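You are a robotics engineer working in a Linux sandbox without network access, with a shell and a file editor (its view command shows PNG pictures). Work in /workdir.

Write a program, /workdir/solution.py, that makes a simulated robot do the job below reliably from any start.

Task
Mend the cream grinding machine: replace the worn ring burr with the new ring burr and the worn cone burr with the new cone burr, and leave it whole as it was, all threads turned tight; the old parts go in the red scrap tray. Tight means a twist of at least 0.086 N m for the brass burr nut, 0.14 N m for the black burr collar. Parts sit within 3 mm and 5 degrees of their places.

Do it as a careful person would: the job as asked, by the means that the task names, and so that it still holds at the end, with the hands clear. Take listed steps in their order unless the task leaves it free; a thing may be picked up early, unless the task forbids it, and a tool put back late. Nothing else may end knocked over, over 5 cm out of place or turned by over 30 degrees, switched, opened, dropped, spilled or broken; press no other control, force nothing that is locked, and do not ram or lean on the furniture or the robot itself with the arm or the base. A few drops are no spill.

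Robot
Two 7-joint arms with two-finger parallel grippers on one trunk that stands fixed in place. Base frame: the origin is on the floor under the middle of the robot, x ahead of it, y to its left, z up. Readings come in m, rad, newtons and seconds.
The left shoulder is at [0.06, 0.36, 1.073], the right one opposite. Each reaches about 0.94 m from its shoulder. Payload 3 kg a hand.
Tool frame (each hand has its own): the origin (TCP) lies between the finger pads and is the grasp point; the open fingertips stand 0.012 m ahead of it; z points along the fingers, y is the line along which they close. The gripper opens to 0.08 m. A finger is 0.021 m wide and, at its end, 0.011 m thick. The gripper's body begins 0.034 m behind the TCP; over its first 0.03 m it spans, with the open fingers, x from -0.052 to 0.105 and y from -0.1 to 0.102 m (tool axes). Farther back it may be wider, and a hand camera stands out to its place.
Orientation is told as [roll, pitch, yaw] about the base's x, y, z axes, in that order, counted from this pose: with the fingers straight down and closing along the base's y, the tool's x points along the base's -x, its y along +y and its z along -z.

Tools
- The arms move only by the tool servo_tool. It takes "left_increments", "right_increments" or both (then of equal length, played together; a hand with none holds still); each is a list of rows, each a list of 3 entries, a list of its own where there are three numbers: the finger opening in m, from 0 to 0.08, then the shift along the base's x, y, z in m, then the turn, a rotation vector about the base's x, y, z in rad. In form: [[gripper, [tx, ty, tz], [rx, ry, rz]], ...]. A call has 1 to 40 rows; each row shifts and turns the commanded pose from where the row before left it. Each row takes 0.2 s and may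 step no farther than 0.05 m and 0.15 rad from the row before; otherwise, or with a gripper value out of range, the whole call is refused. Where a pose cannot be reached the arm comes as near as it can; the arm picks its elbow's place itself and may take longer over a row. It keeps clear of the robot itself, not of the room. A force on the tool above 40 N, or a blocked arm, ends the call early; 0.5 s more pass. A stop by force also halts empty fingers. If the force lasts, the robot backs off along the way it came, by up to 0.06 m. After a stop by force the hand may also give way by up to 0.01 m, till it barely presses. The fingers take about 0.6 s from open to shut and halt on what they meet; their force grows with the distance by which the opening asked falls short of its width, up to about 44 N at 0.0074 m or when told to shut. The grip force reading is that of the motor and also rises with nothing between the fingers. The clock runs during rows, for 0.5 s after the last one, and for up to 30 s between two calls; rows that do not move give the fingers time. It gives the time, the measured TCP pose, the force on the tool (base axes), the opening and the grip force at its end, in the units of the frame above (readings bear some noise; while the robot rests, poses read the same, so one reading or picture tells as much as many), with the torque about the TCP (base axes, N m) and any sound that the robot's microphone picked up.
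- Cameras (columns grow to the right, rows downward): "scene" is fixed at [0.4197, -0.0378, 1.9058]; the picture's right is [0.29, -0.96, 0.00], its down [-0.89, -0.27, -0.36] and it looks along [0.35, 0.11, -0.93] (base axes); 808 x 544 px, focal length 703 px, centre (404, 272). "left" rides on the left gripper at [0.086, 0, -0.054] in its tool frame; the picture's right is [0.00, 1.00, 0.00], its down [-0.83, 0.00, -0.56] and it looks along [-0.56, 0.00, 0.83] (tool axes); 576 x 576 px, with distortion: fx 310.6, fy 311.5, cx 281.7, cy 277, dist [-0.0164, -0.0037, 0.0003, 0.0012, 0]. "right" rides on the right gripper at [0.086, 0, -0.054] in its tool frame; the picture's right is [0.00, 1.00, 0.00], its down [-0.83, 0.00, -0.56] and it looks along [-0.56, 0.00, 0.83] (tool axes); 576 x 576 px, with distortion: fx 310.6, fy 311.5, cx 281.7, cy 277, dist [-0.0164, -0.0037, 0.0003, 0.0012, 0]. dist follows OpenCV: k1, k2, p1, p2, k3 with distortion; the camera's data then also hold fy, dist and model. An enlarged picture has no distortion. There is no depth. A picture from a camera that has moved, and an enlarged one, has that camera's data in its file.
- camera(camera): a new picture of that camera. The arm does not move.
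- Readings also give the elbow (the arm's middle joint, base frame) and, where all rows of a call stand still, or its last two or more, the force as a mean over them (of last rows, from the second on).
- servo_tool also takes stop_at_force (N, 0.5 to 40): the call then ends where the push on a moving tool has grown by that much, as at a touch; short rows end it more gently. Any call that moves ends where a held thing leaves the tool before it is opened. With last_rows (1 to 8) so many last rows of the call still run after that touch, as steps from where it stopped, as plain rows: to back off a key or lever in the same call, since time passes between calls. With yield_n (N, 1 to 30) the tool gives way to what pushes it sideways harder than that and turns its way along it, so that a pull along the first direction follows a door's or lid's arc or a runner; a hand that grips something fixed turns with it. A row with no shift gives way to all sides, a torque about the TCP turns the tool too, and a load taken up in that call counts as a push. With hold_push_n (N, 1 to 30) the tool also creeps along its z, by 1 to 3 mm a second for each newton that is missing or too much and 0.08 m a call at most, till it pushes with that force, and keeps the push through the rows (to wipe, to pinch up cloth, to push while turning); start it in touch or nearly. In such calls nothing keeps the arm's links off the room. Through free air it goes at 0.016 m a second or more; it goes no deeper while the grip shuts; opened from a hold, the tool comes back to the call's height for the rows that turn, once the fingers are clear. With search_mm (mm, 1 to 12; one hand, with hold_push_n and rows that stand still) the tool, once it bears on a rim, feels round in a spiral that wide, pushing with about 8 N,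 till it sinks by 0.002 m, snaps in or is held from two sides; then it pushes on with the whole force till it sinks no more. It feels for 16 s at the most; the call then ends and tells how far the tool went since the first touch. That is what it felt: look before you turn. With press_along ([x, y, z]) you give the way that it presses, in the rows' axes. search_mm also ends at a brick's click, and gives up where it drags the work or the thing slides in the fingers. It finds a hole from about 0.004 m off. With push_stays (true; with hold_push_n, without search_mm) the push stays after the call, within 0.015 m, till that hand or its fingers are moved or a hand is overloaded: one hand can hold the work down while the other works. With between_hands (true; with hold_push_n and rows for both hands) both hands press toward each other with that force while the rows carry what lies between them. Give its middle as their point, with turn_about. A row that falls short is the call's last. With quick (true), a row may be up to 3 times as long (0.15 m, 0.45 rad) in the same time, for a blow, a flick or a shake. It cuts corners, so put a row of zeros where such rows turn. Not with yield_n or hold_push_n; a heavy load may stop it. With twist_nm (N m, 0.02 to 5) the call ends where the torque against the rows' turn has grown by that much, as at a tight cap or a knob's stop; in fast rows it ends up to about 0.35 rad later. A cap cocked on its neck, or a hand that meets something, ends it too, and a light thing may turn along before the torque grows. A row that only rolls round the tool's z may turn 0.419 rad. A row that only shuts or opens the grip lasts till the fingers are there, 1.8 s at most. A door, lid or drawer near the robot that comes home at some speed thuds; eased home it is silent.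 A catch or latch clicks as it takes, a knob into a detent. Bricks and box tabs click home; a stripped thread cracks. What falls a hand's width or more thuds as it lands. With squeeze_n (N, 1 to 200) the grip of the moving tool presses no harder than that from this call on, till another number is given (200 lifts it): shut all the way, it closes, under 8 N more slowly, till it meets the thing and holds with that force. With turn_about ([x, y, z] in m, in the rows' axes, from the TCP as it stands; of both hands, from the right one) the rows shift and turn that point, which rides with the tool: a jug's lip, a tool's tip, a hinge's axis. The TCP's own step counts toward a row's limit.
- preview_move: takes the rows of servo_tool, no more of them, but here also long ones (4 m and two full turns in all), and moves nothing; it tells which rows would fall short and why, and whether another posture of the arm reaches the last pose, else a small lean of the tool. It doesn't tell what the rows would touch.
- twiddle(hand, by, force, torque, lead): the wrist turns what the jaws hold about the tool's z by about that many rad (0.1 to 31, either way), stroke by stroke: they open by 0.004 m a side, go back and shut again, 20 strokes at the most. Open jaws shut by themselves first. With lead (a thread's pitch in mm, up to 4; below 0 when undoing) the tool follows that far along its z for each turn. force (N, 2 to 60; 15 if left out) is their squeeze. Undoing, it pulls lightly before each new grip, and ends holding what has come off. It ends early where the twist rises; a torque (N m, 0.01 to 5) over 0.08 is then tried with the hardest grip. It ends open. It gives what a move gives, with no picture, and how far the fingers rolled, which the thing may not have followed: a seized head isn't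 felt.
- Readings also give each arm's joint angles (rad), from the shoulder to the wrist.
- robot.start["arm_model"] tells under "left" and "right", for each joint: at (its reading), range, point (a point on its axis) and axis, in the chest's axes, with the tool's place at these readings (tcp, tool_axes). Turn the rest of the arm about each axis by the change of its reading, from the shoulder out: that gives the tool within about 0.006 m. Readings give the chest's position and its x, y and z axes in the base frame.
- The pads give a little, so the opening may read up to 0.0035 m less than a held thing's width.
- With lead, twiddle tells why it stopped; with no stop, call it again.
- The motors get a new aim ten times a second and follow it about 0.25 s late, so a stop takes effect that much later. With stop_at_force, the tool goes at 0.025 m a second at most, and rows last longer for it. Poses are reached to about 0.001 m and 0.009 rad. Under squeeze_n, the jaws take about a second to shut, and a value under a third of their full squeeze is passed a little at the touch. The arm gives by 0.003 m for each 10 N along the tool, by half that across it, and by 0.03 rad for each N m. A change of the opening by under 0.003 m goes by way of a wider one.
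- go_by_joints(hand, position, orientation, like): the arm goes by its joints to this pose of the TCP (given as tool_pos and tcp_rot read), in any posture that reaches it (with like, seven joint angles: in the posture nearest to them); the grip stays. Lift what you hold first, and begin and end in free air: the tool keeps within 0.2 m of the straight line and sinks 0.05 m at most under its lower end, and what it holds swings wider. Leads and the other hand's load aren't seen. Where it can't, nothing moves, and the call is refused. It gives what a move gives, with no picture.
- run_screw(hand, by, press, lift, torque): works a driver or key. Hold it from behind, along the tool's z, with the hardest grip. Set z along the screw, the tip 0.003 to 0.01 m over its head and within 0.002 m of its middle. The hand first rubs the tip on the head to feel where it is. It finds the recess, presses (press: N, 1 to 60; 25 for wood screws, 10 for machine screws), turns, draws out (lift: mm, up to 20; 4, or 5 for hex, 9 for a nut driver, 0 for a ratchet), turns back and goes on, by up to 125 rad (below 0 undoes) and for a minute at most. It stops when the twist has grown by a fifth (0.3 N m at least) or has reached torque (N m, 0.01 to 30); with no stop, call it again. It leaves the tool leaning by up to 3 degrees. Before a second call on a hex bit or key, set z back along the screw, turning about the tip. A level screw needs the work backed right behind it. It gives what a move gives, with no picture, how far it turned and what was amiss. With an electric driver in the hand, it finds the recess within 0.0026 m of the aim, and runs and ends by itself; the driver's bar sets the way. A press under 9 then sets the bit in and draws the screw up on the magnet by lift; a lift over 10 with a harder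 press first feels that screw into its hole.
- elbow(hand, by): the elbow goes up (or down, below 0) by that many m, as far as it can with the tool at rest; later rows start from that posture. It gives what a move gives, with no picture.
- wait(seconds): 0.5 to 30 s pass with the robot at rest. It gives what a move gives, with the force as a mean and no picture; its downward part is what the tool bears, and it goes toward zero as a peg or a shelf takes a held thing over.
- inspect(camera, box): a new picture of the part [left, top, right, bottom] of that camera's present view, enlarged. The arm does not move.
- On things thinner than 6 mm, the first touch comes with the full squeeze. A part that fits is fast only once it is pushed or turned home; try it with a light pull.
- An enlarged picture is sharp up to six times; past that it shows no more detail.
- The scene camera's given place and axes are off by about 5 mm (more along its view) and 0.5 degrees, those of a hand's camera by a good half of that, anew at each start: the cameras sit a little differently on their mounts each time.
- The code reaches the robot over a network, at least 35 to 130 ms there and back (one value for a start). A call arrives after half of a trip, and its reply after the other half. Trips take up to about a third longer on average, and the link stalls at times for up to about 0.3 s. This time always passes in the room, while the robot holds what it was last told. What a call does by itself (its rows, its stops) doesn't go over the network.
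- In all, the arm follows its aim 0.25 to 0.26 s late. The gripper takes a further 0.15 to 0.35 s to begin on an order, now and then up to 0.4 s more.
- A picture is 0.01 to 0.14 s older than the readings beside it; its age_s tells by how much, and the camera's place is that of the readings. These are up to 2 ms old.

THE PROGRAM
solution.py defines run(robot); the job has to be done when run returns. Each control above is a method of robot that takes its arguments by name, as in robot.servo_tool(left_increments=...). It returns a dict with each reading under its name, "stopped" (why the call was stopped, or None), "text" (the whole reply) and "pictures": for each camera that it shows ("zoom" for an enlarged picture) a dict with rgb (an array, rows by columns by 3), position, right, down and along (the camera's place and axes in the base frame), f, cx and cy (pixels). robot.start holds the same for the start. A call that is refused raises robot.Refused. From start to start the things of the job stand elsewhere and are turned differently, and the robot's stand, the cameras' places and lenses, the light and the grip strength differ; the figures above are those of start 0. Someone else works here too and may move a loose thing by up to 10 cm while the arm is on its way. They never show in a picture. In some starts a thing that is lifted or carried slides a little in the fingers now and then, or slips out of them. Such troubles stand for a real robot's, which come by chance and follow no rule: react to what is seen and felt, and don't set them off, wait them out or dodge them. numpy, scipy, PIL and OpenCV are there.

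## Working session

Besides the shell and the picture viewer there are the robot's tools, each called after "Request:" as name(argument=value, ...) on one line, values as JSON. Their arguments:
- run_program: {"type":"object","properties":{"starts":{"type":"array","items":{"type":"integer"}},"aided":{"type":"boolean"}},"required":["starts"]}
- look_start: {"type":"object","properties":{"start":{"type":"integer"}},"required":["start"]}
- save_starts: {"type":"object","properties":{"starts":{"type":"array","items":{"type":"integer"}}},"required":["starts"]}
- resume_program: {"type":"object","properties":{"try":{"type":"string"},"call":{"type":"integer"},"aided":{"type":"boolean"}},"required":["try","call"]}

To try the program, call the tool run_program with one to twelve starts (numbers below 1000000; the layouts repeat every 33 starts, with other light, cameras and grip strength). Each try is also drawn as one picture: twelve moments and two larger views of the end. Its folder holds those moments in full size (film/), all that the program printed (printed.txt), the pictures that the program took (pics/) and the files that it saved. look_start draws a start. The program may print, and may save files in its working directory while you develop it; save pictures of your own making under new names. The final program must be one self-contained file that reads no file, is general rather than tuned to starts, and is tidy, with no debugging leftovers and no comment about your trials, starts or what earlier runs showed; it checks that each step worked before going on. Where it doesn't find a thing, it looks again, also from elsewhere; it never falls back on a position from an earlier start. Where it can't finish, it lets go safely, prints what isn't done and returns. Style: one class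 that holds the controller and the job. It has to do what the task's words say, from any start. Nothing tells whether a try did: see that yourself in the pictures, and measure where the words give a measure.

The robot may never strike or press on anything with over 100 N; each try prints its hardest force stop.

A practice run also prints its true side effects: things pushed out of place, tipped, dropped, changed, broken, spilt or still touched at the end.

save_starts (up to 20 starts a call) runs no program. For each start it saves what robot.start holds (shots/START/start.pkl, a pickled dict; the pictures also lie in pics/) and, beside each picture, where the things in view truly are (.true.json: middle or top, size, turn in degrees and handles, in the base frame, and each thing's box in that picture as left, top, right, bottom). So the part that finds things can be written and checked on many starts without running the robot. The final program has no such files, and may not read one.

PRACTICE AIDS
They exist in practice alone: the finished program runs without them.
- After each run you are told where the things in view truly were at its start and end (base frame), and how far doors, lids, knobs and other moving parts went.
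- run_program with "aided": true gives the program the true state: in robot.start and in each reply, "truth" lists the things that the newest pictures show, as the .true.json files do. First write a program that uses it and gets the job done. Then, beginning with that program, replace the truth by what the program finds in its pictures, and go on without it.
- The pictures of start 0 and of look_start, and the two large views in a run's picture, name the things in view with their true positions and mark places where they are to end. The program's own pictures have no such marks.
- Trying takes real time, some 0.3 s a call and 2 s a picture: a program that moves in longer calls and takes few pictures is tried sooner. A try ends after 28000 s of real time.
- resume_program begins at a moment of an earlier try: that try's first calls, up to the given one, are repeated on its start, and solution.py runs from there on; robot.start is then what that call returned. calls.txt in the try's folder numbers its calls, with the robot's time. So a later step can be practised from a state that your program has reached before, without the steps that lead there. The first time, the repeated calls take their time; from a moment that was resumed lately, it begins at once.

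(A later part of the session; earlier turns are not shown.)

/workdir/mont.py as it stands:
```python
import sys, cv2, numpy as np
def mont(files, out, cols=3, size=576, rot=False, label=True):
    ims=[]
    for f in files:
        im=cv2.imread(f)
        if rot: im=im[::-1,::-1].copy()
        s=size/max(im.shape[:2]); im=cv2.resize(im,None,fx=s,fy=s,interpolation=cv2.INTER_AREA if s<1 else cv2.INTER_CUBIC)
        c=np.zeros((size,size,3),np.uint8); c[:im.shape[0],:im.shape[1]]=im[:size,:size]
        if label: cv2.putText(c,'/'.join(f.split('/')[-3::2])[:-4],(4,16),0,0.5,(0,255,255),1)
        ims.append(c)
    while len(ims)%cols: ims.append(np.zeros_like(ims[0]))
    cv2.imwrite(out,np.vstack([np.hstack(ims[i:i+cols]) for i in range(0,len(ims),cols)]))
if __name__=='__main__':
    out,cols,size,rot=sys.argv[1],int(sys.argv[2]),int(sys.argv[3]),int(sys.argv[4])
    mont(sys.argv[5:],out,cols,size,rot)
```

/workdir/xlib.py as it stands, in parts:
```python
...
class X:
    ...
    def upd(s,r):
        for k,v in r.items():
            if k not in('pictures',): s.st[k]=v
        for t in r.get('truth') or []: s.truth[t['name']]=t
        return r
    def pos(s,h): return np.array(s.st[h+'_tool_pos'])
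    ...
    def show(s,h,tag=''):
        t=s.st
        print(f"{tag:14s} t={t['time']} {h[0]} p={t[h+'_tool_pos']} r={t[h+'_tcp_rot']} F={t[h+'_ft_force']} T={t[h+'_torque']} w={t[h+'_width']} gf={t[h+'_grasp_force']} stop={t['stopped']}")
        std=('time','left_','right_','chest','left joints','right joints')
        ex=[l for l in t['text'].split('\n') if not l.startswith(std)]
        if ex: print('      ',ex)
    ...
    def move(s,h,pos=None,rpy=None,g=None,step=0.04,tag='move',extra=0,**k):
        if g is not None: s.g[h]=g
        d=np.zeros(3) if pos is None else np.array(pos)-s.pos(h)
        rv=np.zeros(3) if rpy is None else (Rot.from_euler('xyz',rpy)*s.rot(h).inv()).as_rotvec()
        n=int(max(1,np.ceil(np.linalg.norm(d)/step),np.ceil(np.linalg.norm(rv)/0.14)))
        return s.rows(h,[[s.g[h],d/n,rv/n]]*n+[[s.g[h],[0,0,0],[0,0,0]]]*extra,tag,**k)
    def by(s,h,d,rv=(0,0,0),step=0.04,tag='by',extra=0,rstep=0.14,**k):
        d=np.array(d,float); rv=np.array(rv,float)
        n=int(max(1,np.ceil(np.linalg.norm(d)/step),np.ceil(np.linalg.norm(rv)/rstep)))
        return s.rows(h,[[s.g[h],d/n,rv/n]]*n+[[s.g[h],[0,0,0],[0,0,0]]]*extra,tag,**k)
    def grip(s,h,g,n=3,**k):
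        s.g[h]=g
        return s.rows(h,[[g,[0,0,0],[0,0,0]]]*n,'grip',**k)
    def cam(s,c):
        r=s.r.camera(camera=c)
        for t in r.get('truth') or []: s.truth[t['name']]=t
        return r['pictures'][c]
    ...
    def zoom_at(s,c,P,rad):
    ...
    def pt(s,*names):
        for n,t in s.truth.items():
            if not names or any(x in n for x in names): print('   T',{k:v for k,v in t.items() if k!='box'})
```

View /workdir/v/a.png

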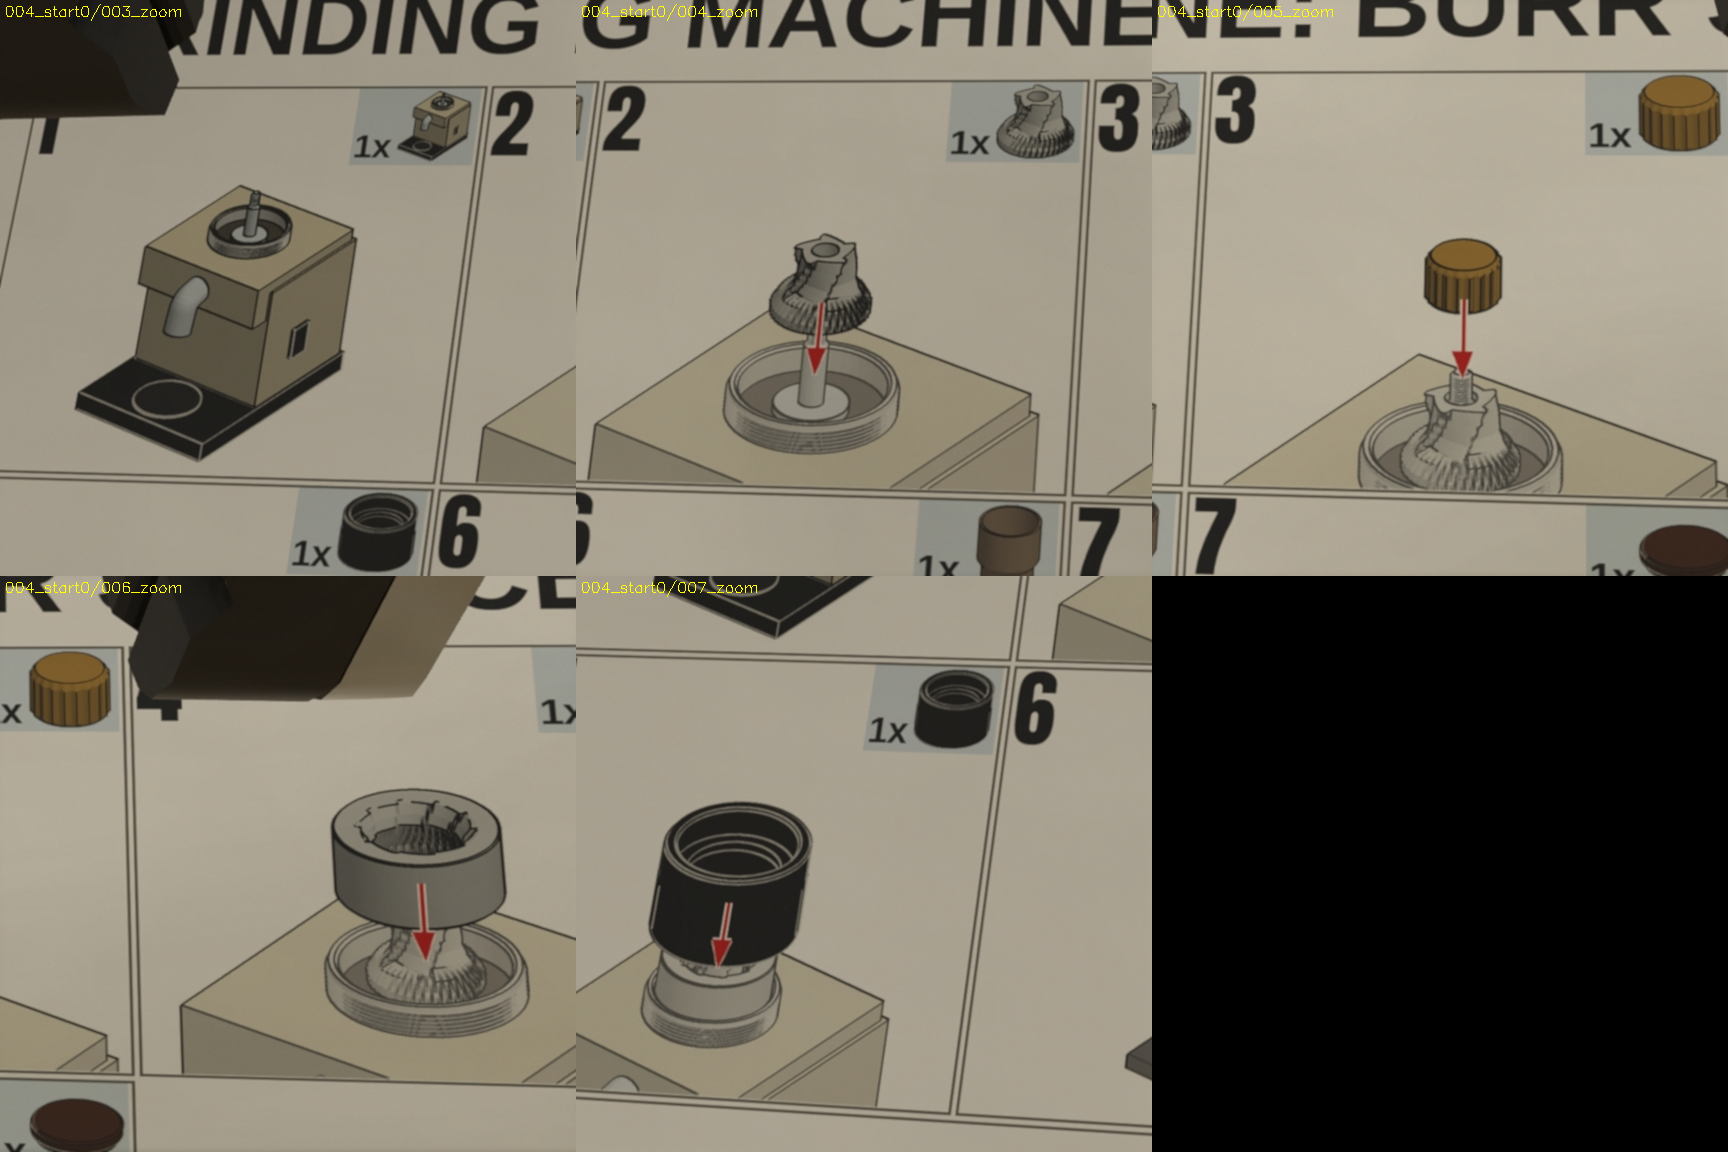

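View /workdir/v/b.png

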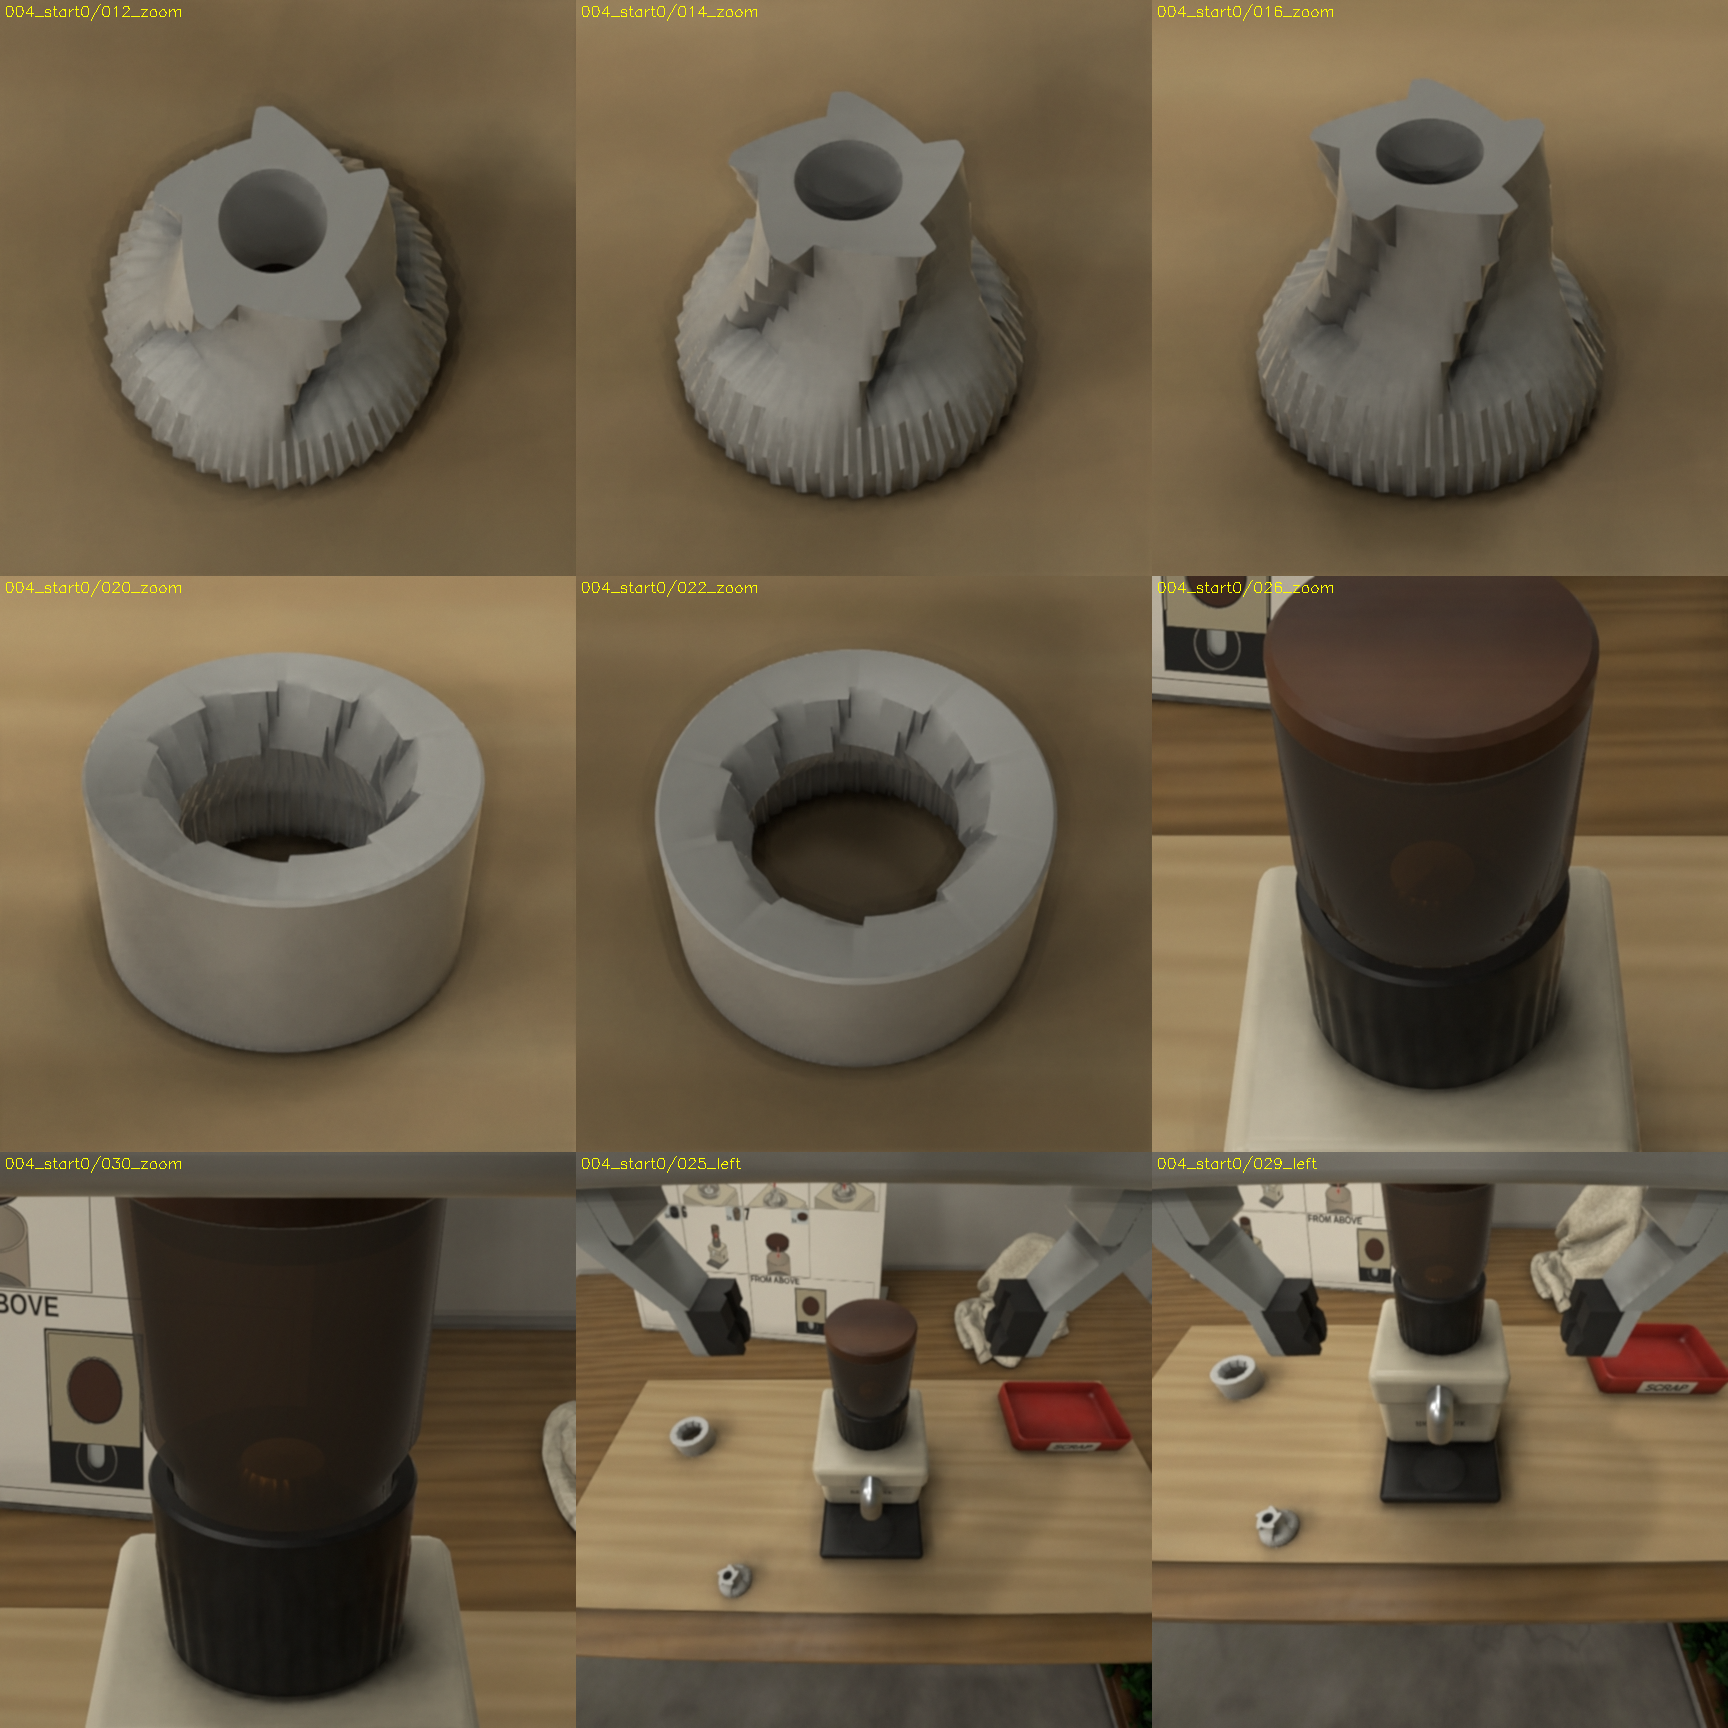

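```bash
cd /workdir; cat > e2.py <<'EOF'
def run(robot):
    x=X(robot); x.scene=robot.start['pictures']['scene']; h='left'
    M=np.array([0.763,0.0597,0])
    x.move(h,M+[0,0,1.02],[0,0,0])
    for i in range(3):
        x.upd(robot.wait(seconds=0.5)); x.show(h,'wait')
    x.by(h,[0,0,0],tag='zero')
    x.by(h,[0.001,0,0],tag='+1x')
    x.by(h,[0,0.001,0],tag='+1y')
    x.by(h,[-0.0005,-0.0005,0],tag='-.5xy')
    x.move(h,M+[0,0,1.02],[0,0,0],extra=2)
    x.move(h,M+[0,0,0.935],[0,0,0],step=0.02,extra=2)
    x.move(h,M+[0,0,0.935],[0,0,0],step=0.02,extra=2)
    x.grip(h,0.0,squeeze_n=15)
    x.cam(h)
    x.by(h,[0,0,0.004],step=0.002,extra=2)
    x.by(h,[0,0,0.02],step=0.005,extra=2)
    x.by(h,[0,0,0.04],step=0.02,extra=2)
    x.cam(h); x.pt('hopper','collar','machine')
    x.zoom_at(h,M+[0,0,0.92],0.05)
    x.move(h,[0.72,0.33,0.999])
    x.move(h,[0.72,0.33,0.805])
    x.by(h,[0,0,-0.02],step=0.003,stop_at_force=3)
    x.grip(h,0.08)
    x.by(h,[0,0,0.08])
    x.cam(h); x.pt('hopper','collar','machine')
    x.move(h,[0.72,0.2,0.98])
    x.move(h,M+[0,0,0.98])
    x.zoom_at(h,M+[0,0,0.9],0.04); x.pt()
    x.move(h,M+[0,0,0.888],[0,0,0],step=0.02,extra=2)
    x.move(h,M+[0,0,0.888],[0,0,0],step=0.02,extra=2)
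    x.grip(h,0.0,squeeze_n=30)
    x.cam(h)
    for i in range(4):
        x.by(h,[0,0,0],[0,0,0.1],rstep=0.05,extra=2,tag='unscrew')
    x.cam(h); x.pt('collar','machine')
EOF
cat xlib.py e2.py > solution.py
```

```text
(no output)
```

Request:
run_program(starts=[0], aided=true)

```text
start 0: the program ran to its end; ended at 42 s after 36 calls; force stops 0; side effects: sg collar is still touched; picture: runs/005_start0/film.png
truly, at the start (base frame, m): new cone burr middle [0.655, 0.193, 0.764], turned -126.0 degrees; new ring burr middle [0.823, 0.285, 0.764], turned -32.0 degrees; bean hopper middle [0.763, 0.06, 0.923], turned -90.0 degrees; black burr collar middle [0.763, 0.06, 0.885], turned -90.0 degrees; walnut hopper lid middle [0.763, 0.06, 0.955], turned -90.0 degrees; scrap top [0.858, -0.185, 0.756], turned -90.0 degrees; cream grinding machine middle [0.745, 0.06, 0.826], turned -90.0 degrees
truly, at the end (base frame, m): new cone burr middle [0.655, 0.193, 0.764], turned -126.0 degrees; new ring burr middle [0.823, 0.285, 0.764], turned -31.0 degrees; bean hopper middle [0.721, 0.329, 0.783], turned -90.0 degrees; brass burr nut middle [0.763, 0.06, 0.899], turned -90.0 degrees; black burr collar middle [0.763, 0.06, 0.885], turned -67.0 degrees; walnut hopper lid middle [0.721, 0.329, 0.815], turned -90.0 degrees; worn ring burr middle [0.763, 0.06, 0.876], turned -90.0 degrees; worn cone burr middle [0.763, 0.06, 0.879], turned -90.0 degrees; scrap top [0.858, -0.185, 0.756], turned -90.0 degrees; cream grinding machine middle [0.745, 0.06, 0.826], turned -90.0 degrees; burr service board middle [0.783, 0.06, 0.746], turned -90.0 degrees; red scrap tray middle [0.858, -0.185, 0.765], turned -90.0 degrees; cream t-shirt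 middle [1.092, -0.179, 0.776]; burr service leaflet middle [1.145, 0.251, 0.873], turned -98.0 degrees
ing machine', 'centre': [0.745, 0.06, 0.826], 'size': [0.105, 0.14, 0.148], 'yaw': -90.0, 'tilt': 0, 'foot_top_z': [0.752, 0.9]}
   T {'name': 'burr service board', 'centre': [0.783, 0.06, 0.746], 'size': [0.68, 0.31, 0.012], 'yaw': -90.0, 'tilt': 0, 'foot_top_z': [0.74, 0.752]}
   T {'name': 'red scrap tray', 'centre': [0.858, -0.185, 0.765], 'size': [0.14, 0.1, 0.026], 'yaw': -90.0, 'tilt': 0, 'foot_top_z': [0.752, 0.778]}
   T {'name': 'burr service leaflet', 'centre': [1.145, 0.251, 0.873], 'size': [0.42, 0.193, 0.265], 'yaw': -98.0, 'tilt': 0, 'foot_top_z': [0.74, 1.005]}
   T {'name': 'cream t-shirt', 'centre': [1.092, -0.179, 0.776], 'corners': [[1.106, -0.292, 0.751], [1.203, -0.236, 0.741], [1.115, -0.09, 0.752], [0.984, -0.112, 0.743]], 'top_z': 0.873}
   T {'name': 'brass burr nut', 'centre': [0.763, 0.06, 0.899], 'size': [0.021, 0.021, 0.016], 'yaw': -90.0, 'tilt': 0, 'foot_top_z': [0.891, 0.907]}
   T {'name': 'worn ring burr', 'centre': [0.763, 0.06, 0.876], 'size': [0.046, 0.046, 0.024], 'yaw': -90.0, 'tilt': 0, 'foot_top_z': [0.864, 0.888]}
   T {'name': 'worn cone burr', 'centre': [0.763, 0.06, 0.879], 'size': [0.032, 0.032, 0.024], 'yaw': -90.0, 'tilt': 0, 'foot_top_z': [0.867, 0.891]}
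move           t=33.2 l p=[0.7617, 0.0605, 0.8885] r=[0.0, 0.0, 0.0] F=[0.6, -0.4, 0.4] T=[0.0, -0.02, 0.0] w=0.0798 gf=0.0 stop=None
move           t=34.4 l p=[0.7627, 0.0602, 0.8875] r=[0.0, 0.0, 0.0] F=[-0.1, 0.2, -0.3] T=[0.04, -0.03, 0.01] w=0.0798 gf=0.0 stop=None
grip           t=36.3 l p=[0.7627, 0.0602, 0.8876] r=[0.0, 0.0, 0.0] F=[0.7, 0.3, -0.1] T=[-0.01, -0.04, 0.02] w=0.0594 gf=29.0 stop=None
unscrew        t=37.7 l p=[0.7627, 0.0602, 0.8876] r=[0.0, 0.0, 0.093] F=[-0.2, -0.7, 0.1] T=[-0.01, -0.02, -0.17] w=0.0594 gf=28.2 stop=None
unscrew        t=39.0 l p=[0.7627, 0.0601, 0.8876] r=[0.0, 0.0, 0.194] F=[0.2, -0.3, -0.2] T=[-0.01, -0.01, -0.15] w=0.0594 gf=28.9 stop=None
unscrew        t=40.4 l p=[0.7627, 0.0601, 0.8877] r=[0.0, 0.0, 0.293] F=[0.9, 0.4, -1.0] T=[0.02, -0.05, -0.12] w=0.0594 gf=28.9 stop=None
unscrew        t=41.8 l p=[0.7627, 0.0601, 0.8877] r=[0.0, 0.0, 0.394] F=[0.5, 0.2, -0.5] T=[0.0, 0.02, -0.06] w=0.0594 gf=28.9 stop=None
   T {'name': 'black burr collar', 'centre': [0.763, 0.06, 0.885], 'size': [0.06, 0.06, 0.038], 'yaw': -67.0, 'tilt': 0, 'foot_top_z': [0.866, 0.904]}
   T {'name': 'cream grinding machine', 'centre': [0.745, 0.06, 0.826], 'size': [0.105, 0.14, 0.148], 'yaw': -90.0, 'tilt': 0, 'foot_top_z': [0.752, 0.9]}
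```

```bash
cd /workdir; grep -v "^   T" runs/005_start0/printed.txt | cut -c1-200 | head -30; python3 mont.py v/b.png 3 500 1 $(ls runs/005_start0/pics/*.png | tail -n +4)
```

```text
move           t=2.4 l p=[0.7632, 0.0596, 1.0177] r=[0.002, 0.002, 0.0] F=[1.2, 0.3, -0.6] T=[-0.01, 0.03, 0.01] w=0.08 gf=0.1 stop=None
wait           t=3.4 l p=[0.7642, 0.06, 1.0182] r=[0.0, 0.0, 0.0] F=[0.0, 0.6, -0.4] T=[0.02, -0.02, 0.0] w=0.08 gf=0.0 stop=None
wait           t=4.4 l p=[0.7642, 0.06, 1.0182] r=[0.0, 0.0, 0.0] F=[-0.1, -0.5, 0.4] T=[0.04, 0.0, 0.03] w=0.08 gf=0.1 stop=None
wait           t=5.5 l p=[0.7642, 0.06, 1.0182] r=[0.0, 0.0, 0.0] F=[0.0, 0.2, -1.0] T=[-0.02, -0.01, 0.0] w=0.08 gf=0.1 stop=None
zero           t=6.2 l p=[0.7642, 0.06, 1.0182] r=[0.0, 0.0, 0.0] F=[0.5, 0.1, 0.3] T=[-0.03, 0.01, 0.0] w=0.08 gf=0.1 stop=None
+1x            t=7.0 l p=[0.7642, 0.06, 1.0182] r=[0.0, 0.0, 0.0] F=[-0.1, 0.2, 0.6] T=[0.02, 0.03, -0.01] w=0.08 gf=0.2 stop=None
+1y            t=7.7 l p=[0.7654, 0.0604, 1.0195] r=[0.0, 0.0, 0.0] F=[0.3, 0.0, -0.7] T=[0.0, -0.02, -0.01] w=0.08 gf=0.1 stop=None
-.5xy          t=8.4 l p=[0.764, 0.06, 1.0193] r=[0.0, 0.0, 0.0] F=[0.4, -0.1, 0.0] T=[-0.02, 0.0, 0.03] w=0.08 gf=0.0 stop=None
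move           t=9.6 l p=[0.7623, 0.0595, 1.0207] r=[0.0, 0.0, 0.0] F=[-0.7, 0.1, -0.3] T=[-0.02, -0.03, 0.05] w=0.08 gf=0.1 stop=None
move           t=11.6 l p=[0.7634, 0.0602, 0.9351] r=[0.0, 0.0, 0.0] F=[-0.1, -0.5, 0.2] T=[0.02, 0.0, 0.02] w=0.08 gf=0.1 stop=None
move           t=12.7 l p=[0.7626, 0.059, 0.9351] r=[0.0, 0.0, 0.0] F=[0.3, 0.0, 0.4] T=[-0.01, 0.01, 0.02] w=0.08 gf=0.0 stop=None
grip           t=15.8 l p=[0.7627, 0.0594, 0.9351] r=[0.0, 0.0, 0.0] F=[0.6, 0.3, -0.3] T=[-0.01, -0.01, 0.0] w=0.0577 gf=12.7 stop=None
by             t=17.3 l p=[0.7626, 0.0593, 0.9389] r=[0.0, 0.0, 0.0] F=[0.6, -0.4, -0.6] T=[0.05, -0.04, 0.02] w=0.0577 gf=12.5 stop=None
by             t=19.0 l p=[0.7621, 0.0592, 0.9597] r=[0.0, 0.0, 0.0] F=[0.8, 0.8, -0.3] T=[-0.04, -0.02, 0.01] w=0.0577 gf=13.0 stop=None
by             t=20.4 l p=[0.7611, 0.0587, 1.0003] r=[0.0, 0.0, 0.0] F=[-0.4, 1.1, -0.5] T=[-0.01, 0.0, 0.01] w=0.0577 gf=12.4 stop=None
move           t=22.4 l p=[0.7202, 0.3322, 0.9979] r=[-0.003, -0.002, -0.002] F=[0.6, 0.5, -0.8] T=[0.01, 0.0, -0.01] w=0.0577 gf=13.1 stop=None
move           t=24.0 l p=[0.7213, 0.3288, 0.8064] r=[0.0, 0.0, 0.0] F=[-1.7, -0.4, 0.4] T=[0.0, 0.01, 0.05] w=0.0577 gf=12.9 stop=None
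by             t=25.6 l p=[0.721, 0.3292, 0.7949] r=[0.0, 0.0, 0.0] F=[-0.5, -0.2, 0.4] T=[-0.06, -0.03, -0.03] w=0.0577 gf=12.9 stop=stopped in row 6 (left hand): the force on the tool changed by as 
       ["stopped in row 6 (left hand): the force on the tool changed by as much as was asked; the commanded pose now lies on the row's line, as far along as the tool got"]
grip           t=27.2 l p=[0.721, 0.3292, 0.7949] r=[0.0, 0.0, 0.0] F=[0.7, 0.3, 0.1] T=[-0.01, 0.02, 0.0] w=0.0798 gf=0.1 stop=None
by             t=28.2 l p=[0.7197, 0.3302, 0.8756] r=[0.0, -0.002, 0.0] F=[-0.6, -0.2, 0.2] T=[0.01, 0.03, 0.0] w=0.0798 gf=0.0 stop=None
move           t=29.9 l p=[0.7214, 0.1993, 0.9799] r=[0.002, -0.002, 0.0] F=[-0.1, 0.7, 1.0] T=[-0.01, 0.0, -0.02] w=0.0798 gf=0.0 stop=None
move           t=31.2 l p=[0.7649, 0.0585, 0.9796] r=[0.002, 0.0, 0.002] F=[-0.1, -0.1, -0.4] T=[0.0, -0.01, 0.0] w=0.0798 gf=0.1 stop=None
move           t=33.2 l p=[0.7617, 0.0605, 0.8885] r=[0.0, 0.0, 0.0] F=[0.6, -0.4, 0.4] T=[0.0, -0.02, 0.0] w=0.0798 gf=0.0 stop=None
move           t=34.4 l p=[0.7627, 0.0602, 0.8875] r=[0.0, 0.0, 0.0] F=[-0.1, 0.2, -0.3] T=[0.04, -0.03, 0.01] w=0.0798 gf=0.0 stop=None
grip           t=36.3 l p=[0.7627, 0.0602, 0.8876] r=[0.0, 0.0, 0.0] F=[0.7, 0.3, -0.1] T=[-0.01, -0.04, 0.02] w=0.0594 gf=29.0 stop=None
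unscrew        t=37.7 l p=[0.7627, 0.0602, 0.8876] r=[0.0, 0.0, 0.093] F=[-0.2, -0.7, 0.1] T=[-0.01, -0.02, -0.17] w=0.0594 gf=28.2 stop=None
unscrew        t=39.0 l p=[0.7627, 0.0601, 0.8876] r=[0.0, 0.0, 0.194] F=[0.2, -0.3, -0.2] T=[-0.01, -0.01, -0.15] w=0.0594 gf=28.9 stop=None
unscrew        t=40.4 l p=[0.7627, 0.0601, 0.8877] r=[0.0, 0.0, 0.293] F=[0.9, 0.4, -1.0] T=[0.02, -0.05, -0.12] w=0.0594 gf=28.9 stop=None
unscrew        t=41.8 l p=[0.7627, 0.0601, 0.8877] r=[0.0, 0.0, 0.394] F=[0.5, 0.2, -0.5] T=[0.0, 0.02, -0.06] w=0.0594 gf=28.9 stop=None
```

View /workdir/v/b.png

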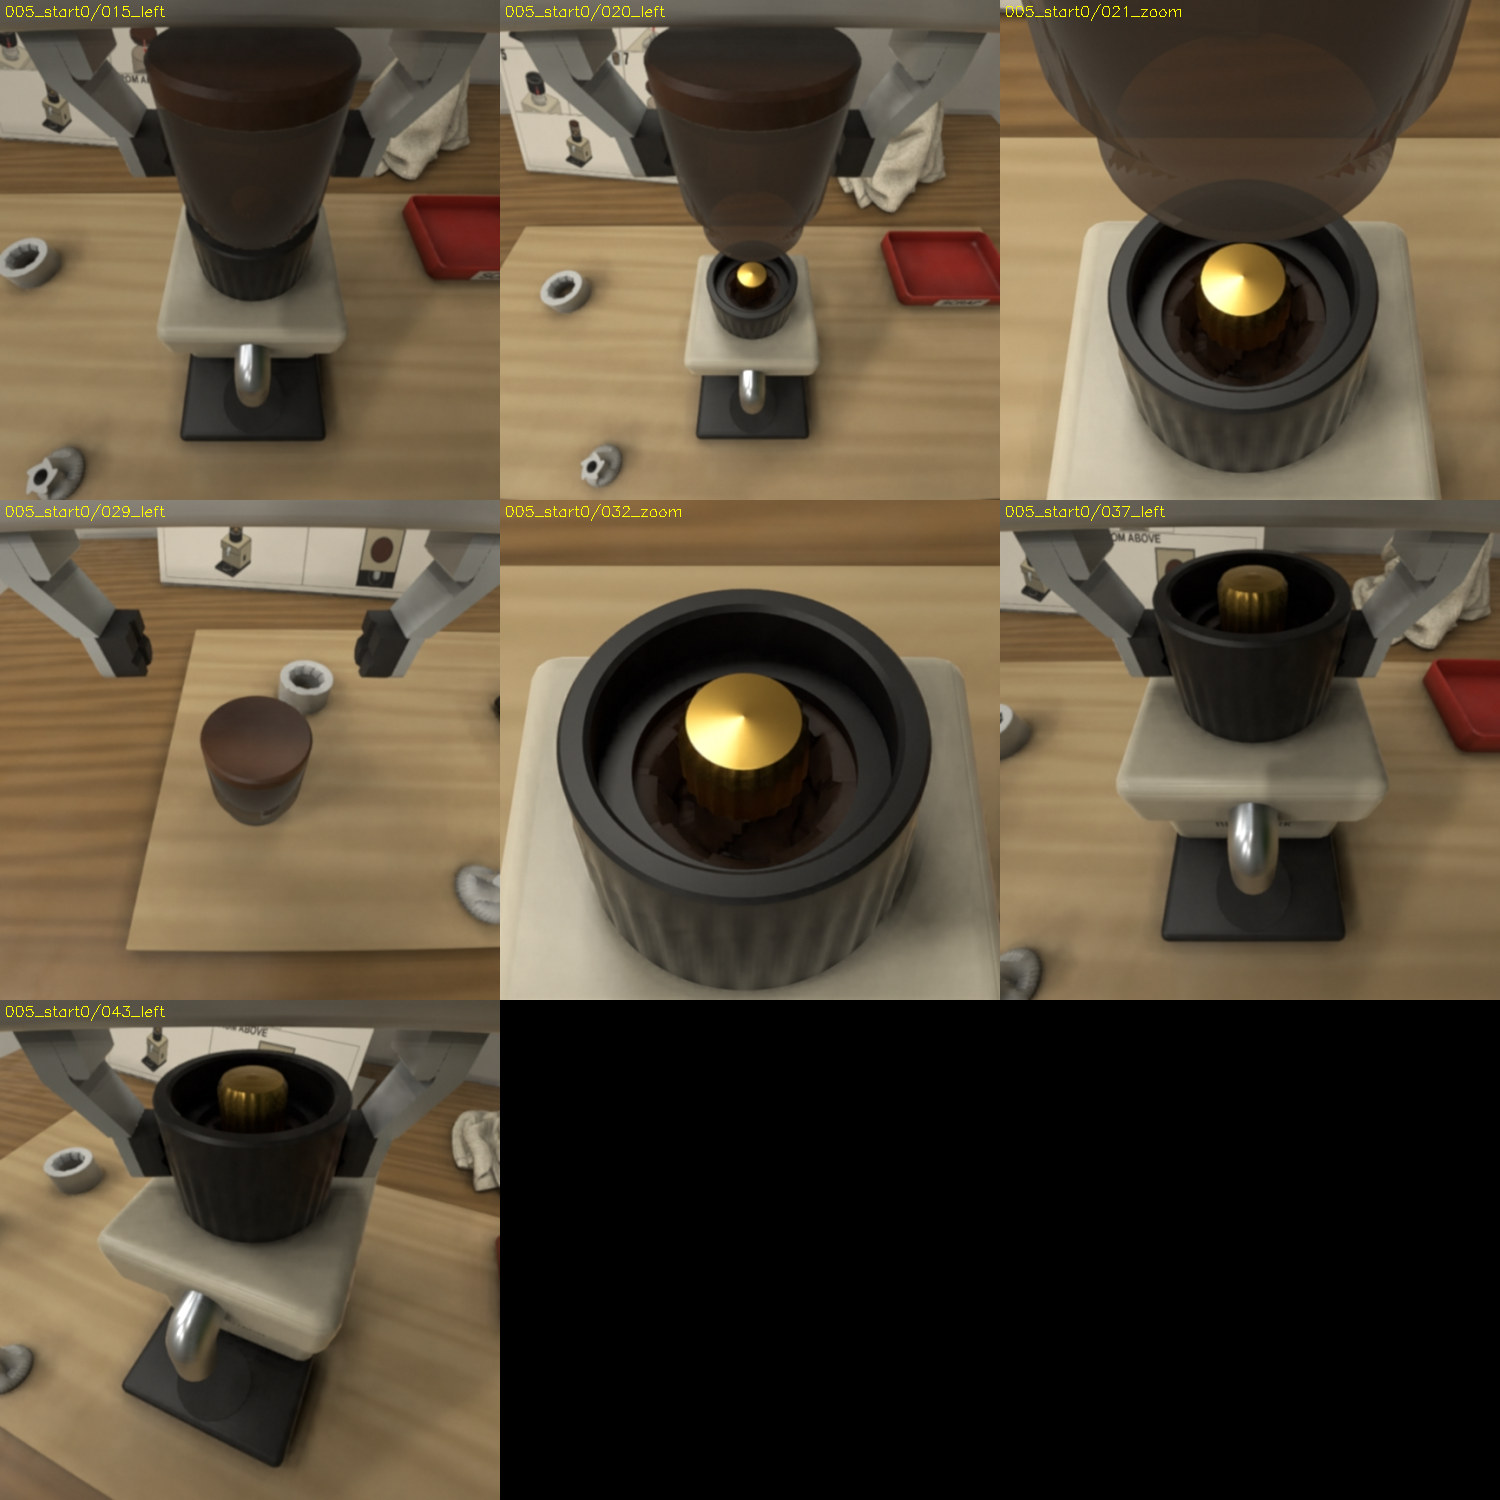

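```bash
cd /workdir; tail -3 runs/005_start0/calls.txt; cat > e3.py <<'EOF'
def run(robot):
    x=X(robot); h='left'; x.g[h]=0.0
    M=np.array([0.763,0.0597,0])
    for i in range(6):
        r=x.upd(robot.twiddle(hand=h,by=-6.28,force=20,lead=-1.5)); x.show(h,'twiddle')
        x.cam(h); x.pt('collar')
        if x.st[h+'_width']<0.061: break
    x.g[h]=0.0
    x.by(h,[0,0,0.005],step=0.002,extra=2)
    x.by(h,[0,0,0.05],step=0.01,extra=2)
    x.cam(h); x.pt('collar','worn','nut')
    x.zoom_at(h,M+[0,0,0.88],0.04)
EOF
cat xlib.py e3.py > solution.py
```

```text
34 40.4 s servo_tool
35 41.8 s servo_tool
36 41.8 s camera
```

Request:
resume_program(try="005_start0", call=36, aided=true)

```text
start 0: the program ran to its end; ended at 111 s after 8 calls; force stops 0; side effects: sg collar is still touched; picture: runs/006_start0/film.png
truly, at the start (base frame, m): new cone burr middle [0.655, 0.193, 0.764], turned -126.0 degrees; new ring burr middle [0.823, 0.285, 0.764], turned -32.0 degrees; bean hopper middle [0.763, 0.06, 0.923], turned -90.0 degrees; black burr collar middle [0.763, 0.06, 0.885], turned -90.0 degrees; walnut hopper lid middle [0.763, 0.06, 0.955], turned -90.0 degrees; scrap top [0.858, -0.185, 0.756], turned -90.0 degrees; cream grinding machine middle [0.745, 0.06, 0.826], turned -90.0 degrees
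truly, at the end (base frame, m): new cone burr middle [0.655, 0.193, 0.764], turned -126.0 degrees; new ring burr middle [0.823, 0.285, 0.764], turned -31.0 degrees; bean hopper middle [0.722, 0.329, 0.783], turned -90.0 degrees; brass burr nut middle [0.763, 0.06, 0.899], turned -90.0 degrees; black burr collar middle [0.763, 0.06, 0.948], turned -67.0 degrees; walnut hopper lid middle [0.722, 0.329, 0.815], turned -90.0 degrees; worn ring burr middle [0.763, 0.06, 0.876], turned -90.0 degrees; worn cone burr middle [0.763, 0.06, 0.879], turned -90.0 degrees; scrap top [0.858, -0.185, 0.756], turned -90.0 degrees; cream grinding machine middle [0.745, 0.06, 0.826], turned -90.0 degrees; burr service board middle [0.783, 0.06, 0.746], turned -90.0 degrees; red scrap tray middle [0.858, -0.185, 0.765], turned -90.0 degrees; burr service leaflet middle [1.145, 0.251, 0.873], turned -98.0 degrees; cream t-shirt middle [1.092, -0.179, 0.776]
twiddle        t=74.9 l p=[0.7633, 0.0601, 0.8898] r=[0.002, -0.009, 0.396] F=[-0.7, 0.8, -0.1] T=[0.02, 0.02, -0.02] w=0.0755 gf=0.1 stop=None
       ['fingers rolled: -6.283', 'strokes: 3']
   T {'name': 'black burr collar', 'centre': [0.763, 0.06, 0.887], 'size': [0.06, 0.06, 0.038], 'yaw': -67.0, 'tilt': 0, 'foot_top_z': [0.868, 0.906]}
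twiddle        t=107.2 l p=[0.7631, 0.0603, 0.8956] r=[0.019, -0.009, 0.394] F=[0.0, 0.2, -1.3] T=[0.0, 0.01, 0.02] w=0.0595 gf=16.9 stop=it has come off its thread and is still held
       ['fingers rolled: -6.283', 'strokes: 3', 'stopped: it has come off its thread and is still held']
   T {'name': 'black burr collar', 'centre': [0.763, 0.06, 0.893], 'size': [0.06, 0.06, 0.038], 'yaw': -67.0, 'tilt': 0, 'foot_top_z': [0.874, 0.912]}
by             t=108.8 l p=[0.7633, 0.0601, 0.9008] r=[0.019, -0.009, 0.394] F=[0.2, 0.1, 0.2] T=[-0.01, -0.03, 0.0] w=0.0596 gf=25.6 stop=None
by             t=110.8 l p=[0.7631, 0.0602, 0.9511] r=[0.019, -0.009, 0.394] F=[-0.1, 0.0, 0.0] T=[0.0, -0.03, -0.01] w=0.0596 gf=26.0 stop=None
   T {'name': 'brass burr nut', 'centre': [0.763, 0.06, 0.899], 'size': [0.021, 0.021, 0.016], 'yaw': -90.0, 'tilt': 0, 'foot_top_z': [0.891, 0.907]}
   T {'name': 'black burr collar', 'centre': [0.763, 0.06, 0.948], 'size': [0.06, 0.06, 0.038], 'yaw': -67.0, 'tilt': 0, 'foot_top_z': [0.929, 0.967]}
   T {'name': 'walnut hopper lid', 'centre': [0.722, 0.329, 0.815], 'size': [0.058, 0.058, 0.014], 'yaw': -90.0, 'tilt': 0, 'foot_top_z': [0.808, 0.822]}
   T {'name': 'worn ring burr', 'centre': [0.763, 0.06, 0.876], 'size': [0.046, 0.046, 0.024], 'yaw': -90.0, 'tilt': 0, 'foot_top_z': [0.864, 0.888]}
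   T {'name': 'worn cone burr', 'centre': [0.763, 0.06, 0.879], 'size': [0.032, 0.032, 0.024], 'yaw': -90.0, 'tilt': 0, 'foot_top_z': [0.867, 0.891]}
```

```bash
cd /workdir; tail -2 runs/006_start0/calls.txt; cat >> xlib.py <<'EOF'
    def goto(s,h,pos,rpy=None,step=0.04,tol=0.0005,tag='goto'):
        s.move(h,pos,rpy,step=step,extra=2,tag=tag)
        for i in range(3):
            e=np.array(pos)-s.pos(h)
            if np.linalg.norm(e)<tol: break
            s.move(h,pos,rpy,extra=1,tag='  fix')
EOF
cat > e4.py <<'EOF'
def run(robot):
    x=X(robot); h='left'; x.g[h]=0.0
    M=np.array([0.763,0.06,0])
    x.move(h,[0.80,0.19,0.951],[0,0,0])
    x.move(h,[0.80,0.19,0.785],[0,0,0])
    x.by(h,[0,0,-0.02],step=0.003,stop_at_force=3)
    x.grip(h,0.075)
    x.by(h,[0,0,0.08])
    x.zoom_at(h,[0.8,0.19,0.78],0.04); x.pt('collar')
    x.move(h,[0.80,0.19,0.95])
    x.goto(h,M+[0,0,0.94])
    x.zoom_at(h,M+[0,0,0.88],0.04)
    x.goto(h,M+[0,0,0.8865],step=0.02)
    x.grip(h,0.0,squeeze_n=15)
    x.cam(h)
    x.by(h,[0,0,0.006],step=0.002,extra=2)
    x.by(h,[0,0,0.05],step=0.01,extra=2)
    x.cam(h); x.pt('worn','nut')
    x.move(h,[0.66,0.27,0.943])
    x.move(h,[0.66,0.27,0.785],[0,0,0])
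    x.by(h,[0,0,-0.02],step=0.003,stop_at_force=3)
    x.grip(h,0.06)
    x.by(h,[0,0,0.06])
    x.zoom_at(h,[0.66,0.27,0.765],0.04); x.pt('worn ring')
    x.move(h,[0.66,0.27,0.95])
    x.goto(h,M+[0,0,0.94])
    x.zoom_at(h,M+[0,0,0.88],0.035)
    x.g[h]=0.04
    x.goto(h,M+[0,0,0.904],step=0.02)
    x.grip(h,0.0,squeeze_n=30)
    x.zoom_at(h,M+[0,0,0.89],0.035)
    for i in range(5):
        x.by(h,[0,0,0],[0,0,0.1],rstep=0.05,extra=3,tag='unscrew')
    x.cam(h); x.pt('nut','worn cone')
    for i in range(12):
        r=x.upd(robot.twiddle(hand=h,by=-3.14,force=20,lead=-1.0)); x.show(h,'twiddle')
        x.cam(h); x.pt('nut')
        if r['stopped']: break
    x.g[h]=0.0
    x.by(h,[0,0,0.005],step=0.002,extra=2)
    x.by(h,[0,0,0.03],step=0.01,extra=2)
    x.cam(h); x.pt('worn cone','nut')
    x.zoom_at(h,M+[0,0,0.89],0.04)
EOF
cat xlib.py e4.py > solution.py
```

```text
43 110.8 s camera
44 110.9 s inspect
```

Request:
resume_program(try="006_start0", call=44, aided=true)

```text
start 0: the program ran to its end; ended at 400 s after 72 calls; force stops 1, the hardest at 40 N; side effects: sg nut is still touched; picture: runs/007_start0/film.png
truly, at the start (base frame, m): new cone burr middle [0.655, 0.193, 0.764], turned -126.0 degrees; new ring burr middle [0.823, 0.285, 0.764], turned -32.0 degrees; bean hopper middle [0.763, 0.06, 0.923], turned -90.0 degrees; black burr collar middle [0.763, 0.06, 0.885], turned -90.0 degrees; walnut hopper lid middle [0.763, 0.06, 0.955], turned -90.0 degrees; scrap top [0.858, -0.185, 0.756], turned -90.0 degrees; cream grinding machine middle [0.745, 0.06, 0.826], turned -90.0 degrees
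truly, at the end (base frame, m): new cone burr middle [0.655, 0.193, 0.764], turned -126.0 degrees; new ring burr middle [0.823, 0.285, 0.764], turned -31.0 degrees; bean hopper middle [0.722, 0.329, 0.783], turned -90.0 degrees; brass burr nut middle [0.763, 0.06, 0.945], turned -69.0 degrees; black burr collar middle [0.8, 0.191, 0.771], turned -90.0 degrees; walnut hopper lid middle [0.722, 0.329, 0.815], turned -90.0 degrees; worn ring burr middle [0.662, 0.272, 0.764], turned -92.0 degrees; worn cone burr middle [0.763, 0.06, 0.879], turned -90.0 degrees; scrap top [0.858, -0.185, 0.756], turned -90.0 degrees; cream grinding machine middle [0.745, 0.06, 0.826], turned -90.0 degrees; burr service board middle [0.783, 0.06, 0.746], turned -90.0 degrees; red scrap tray middle [0.858, -0.185, 0.765], turned -90.0 degrees; burr service leaflet middle [1.145, 0.251, 0.873], turned -98.0 degrees; cream t-shirt middle [1.092, -0.179, 0.776]
, 0.9098] r=[-0.002, -0.016, 0.541] F=[0.0, 0.4, -0.3] T=[0.04, 0.03, -0.03] w=0.0322 gf=0.1 stop=None
       ['stops so far: 1, the hardest at 40 N', 'fingers rolled: -3.142', 'strokes: 2']
   T {'name': 'brass burr nut', 'centre': [0.763, 0.06, 0.904], 'size': [0.021, 0.021, 0.016], 'yaw': -67.0, 'tilt': 0, 'foot_top_z': [0.896, 0.912]}
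   T {'name': 'walnut hopper lid', 'centre': [0.722, 0.329, 0.815], 'size': [0.058, 0.058, 0.014], 'yaw': -90.0, 'tilt': 0, 'foot_top_z': [0.808, 0.822]}
twiddle        t=379.2 l p=[0.7632, 0.0599, 0.9103] r=[0.0, -0.01, 0.543] F=[-0.1, -0.2, -0.2] T=[0.01, 0.01, 0.01] w=0.0322 gf=0.1 stop=None
       ['stops so far: 1, the hardest at 40 N', 'fingers rolled: -3.142', 'strokes: 2']
   T {'name': 'brass burr nut', 'centre': [0.763, 0.06, 0.904], 'size': [0.021, 0.021, 0.016], 'yaw': 112.0, 'tilt': 0, 'foot_top_z': [0.897, 0.912]}
   T {'name': 'walnut hopper lid', 'centre': [0.722, 0.329, 0.815], 'size': [0.058, 0.058, 0.014], 'yaw': -90.0, 'tilt': 0, 'foot_top_z': [0.808, 0.822]}
twiddle        t=396.3 l p=[0.7638, 0.0605, 0.9153] r=[-0.002, -0.01, 0.543] F=[1.0, 0.6, -0.3] T=[0.0, 0.05, 0.0] w=0.02 gf=17.2 stop=it has come off its thread and is still held
       ['stops so far: 1, the hardest at 40 N', 'fingers rolled: -3.142', 'strokes: 2', 'stopped: it has come off its thread and is still held']
   T {'name': 'brass burr nut', 'centre': [0.763, 0.06, 0.909], 'size': [0.021, 0.021, 0.016], 'yaw': -69.0, 'tilt': 1, 'foot_top_z': [0.901, 0.917]}
   T {'name': 'walnut hopper lid', 'centre': [0.722, 0.329, 0.815], 'size': [0.058, 0.058, 0.014], 'yaw': -90.0, 'tilt': 0, 'foot_top_z': [0.808, 0.822]}
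by             t=397.9 l p=[0.7637, 0.0603, 0.9207] r=[-0.002, -0.01, 0.543] F=[-0.2, 0.2, 0.9] T=[0.0, -0.02, -0.01] w=0.0201 gf=25.6 stop=None
       ['stops so far: 1, the hardest at 40 N']
by             t=399.5 l p=[0.7633, 0.0602, 0.9514] r=[-0.002, -0.01, 0.543] F=[-0.4, -0.3, -0.5] T=[0.01, -0.02, 0.02] w=0.0201 gf=25.4 stop=None
       ['stops so far: 1, the hardest at 40 N']
   T {'name': 'brass burr nut', 'centre': [0.763, 0.06, 0.945], 'size': [0.021, 0.021, 0.016], 'yaw': -69.0, 'tilt': 1, 'foot_top_z': [0.937, 0.953]}
   T {'name': 'walnut hopper lid', 'centre': [0.722, 0.329, 0.815], 'size': [0.058, 0.058, 0.014], 'yaw': -90.0, 'tilt': 0, 'foot_top_z': [0.808, 0.822]}
   T {'name': 'worn cone burr', 'centre': [0.763, 0.06, 0.879], 'size': [0.032, 0.032, 0.024], 'yaw': -90.0, 'tilt': 0, 'foot_top_z': [0.867, 0.891]}
```

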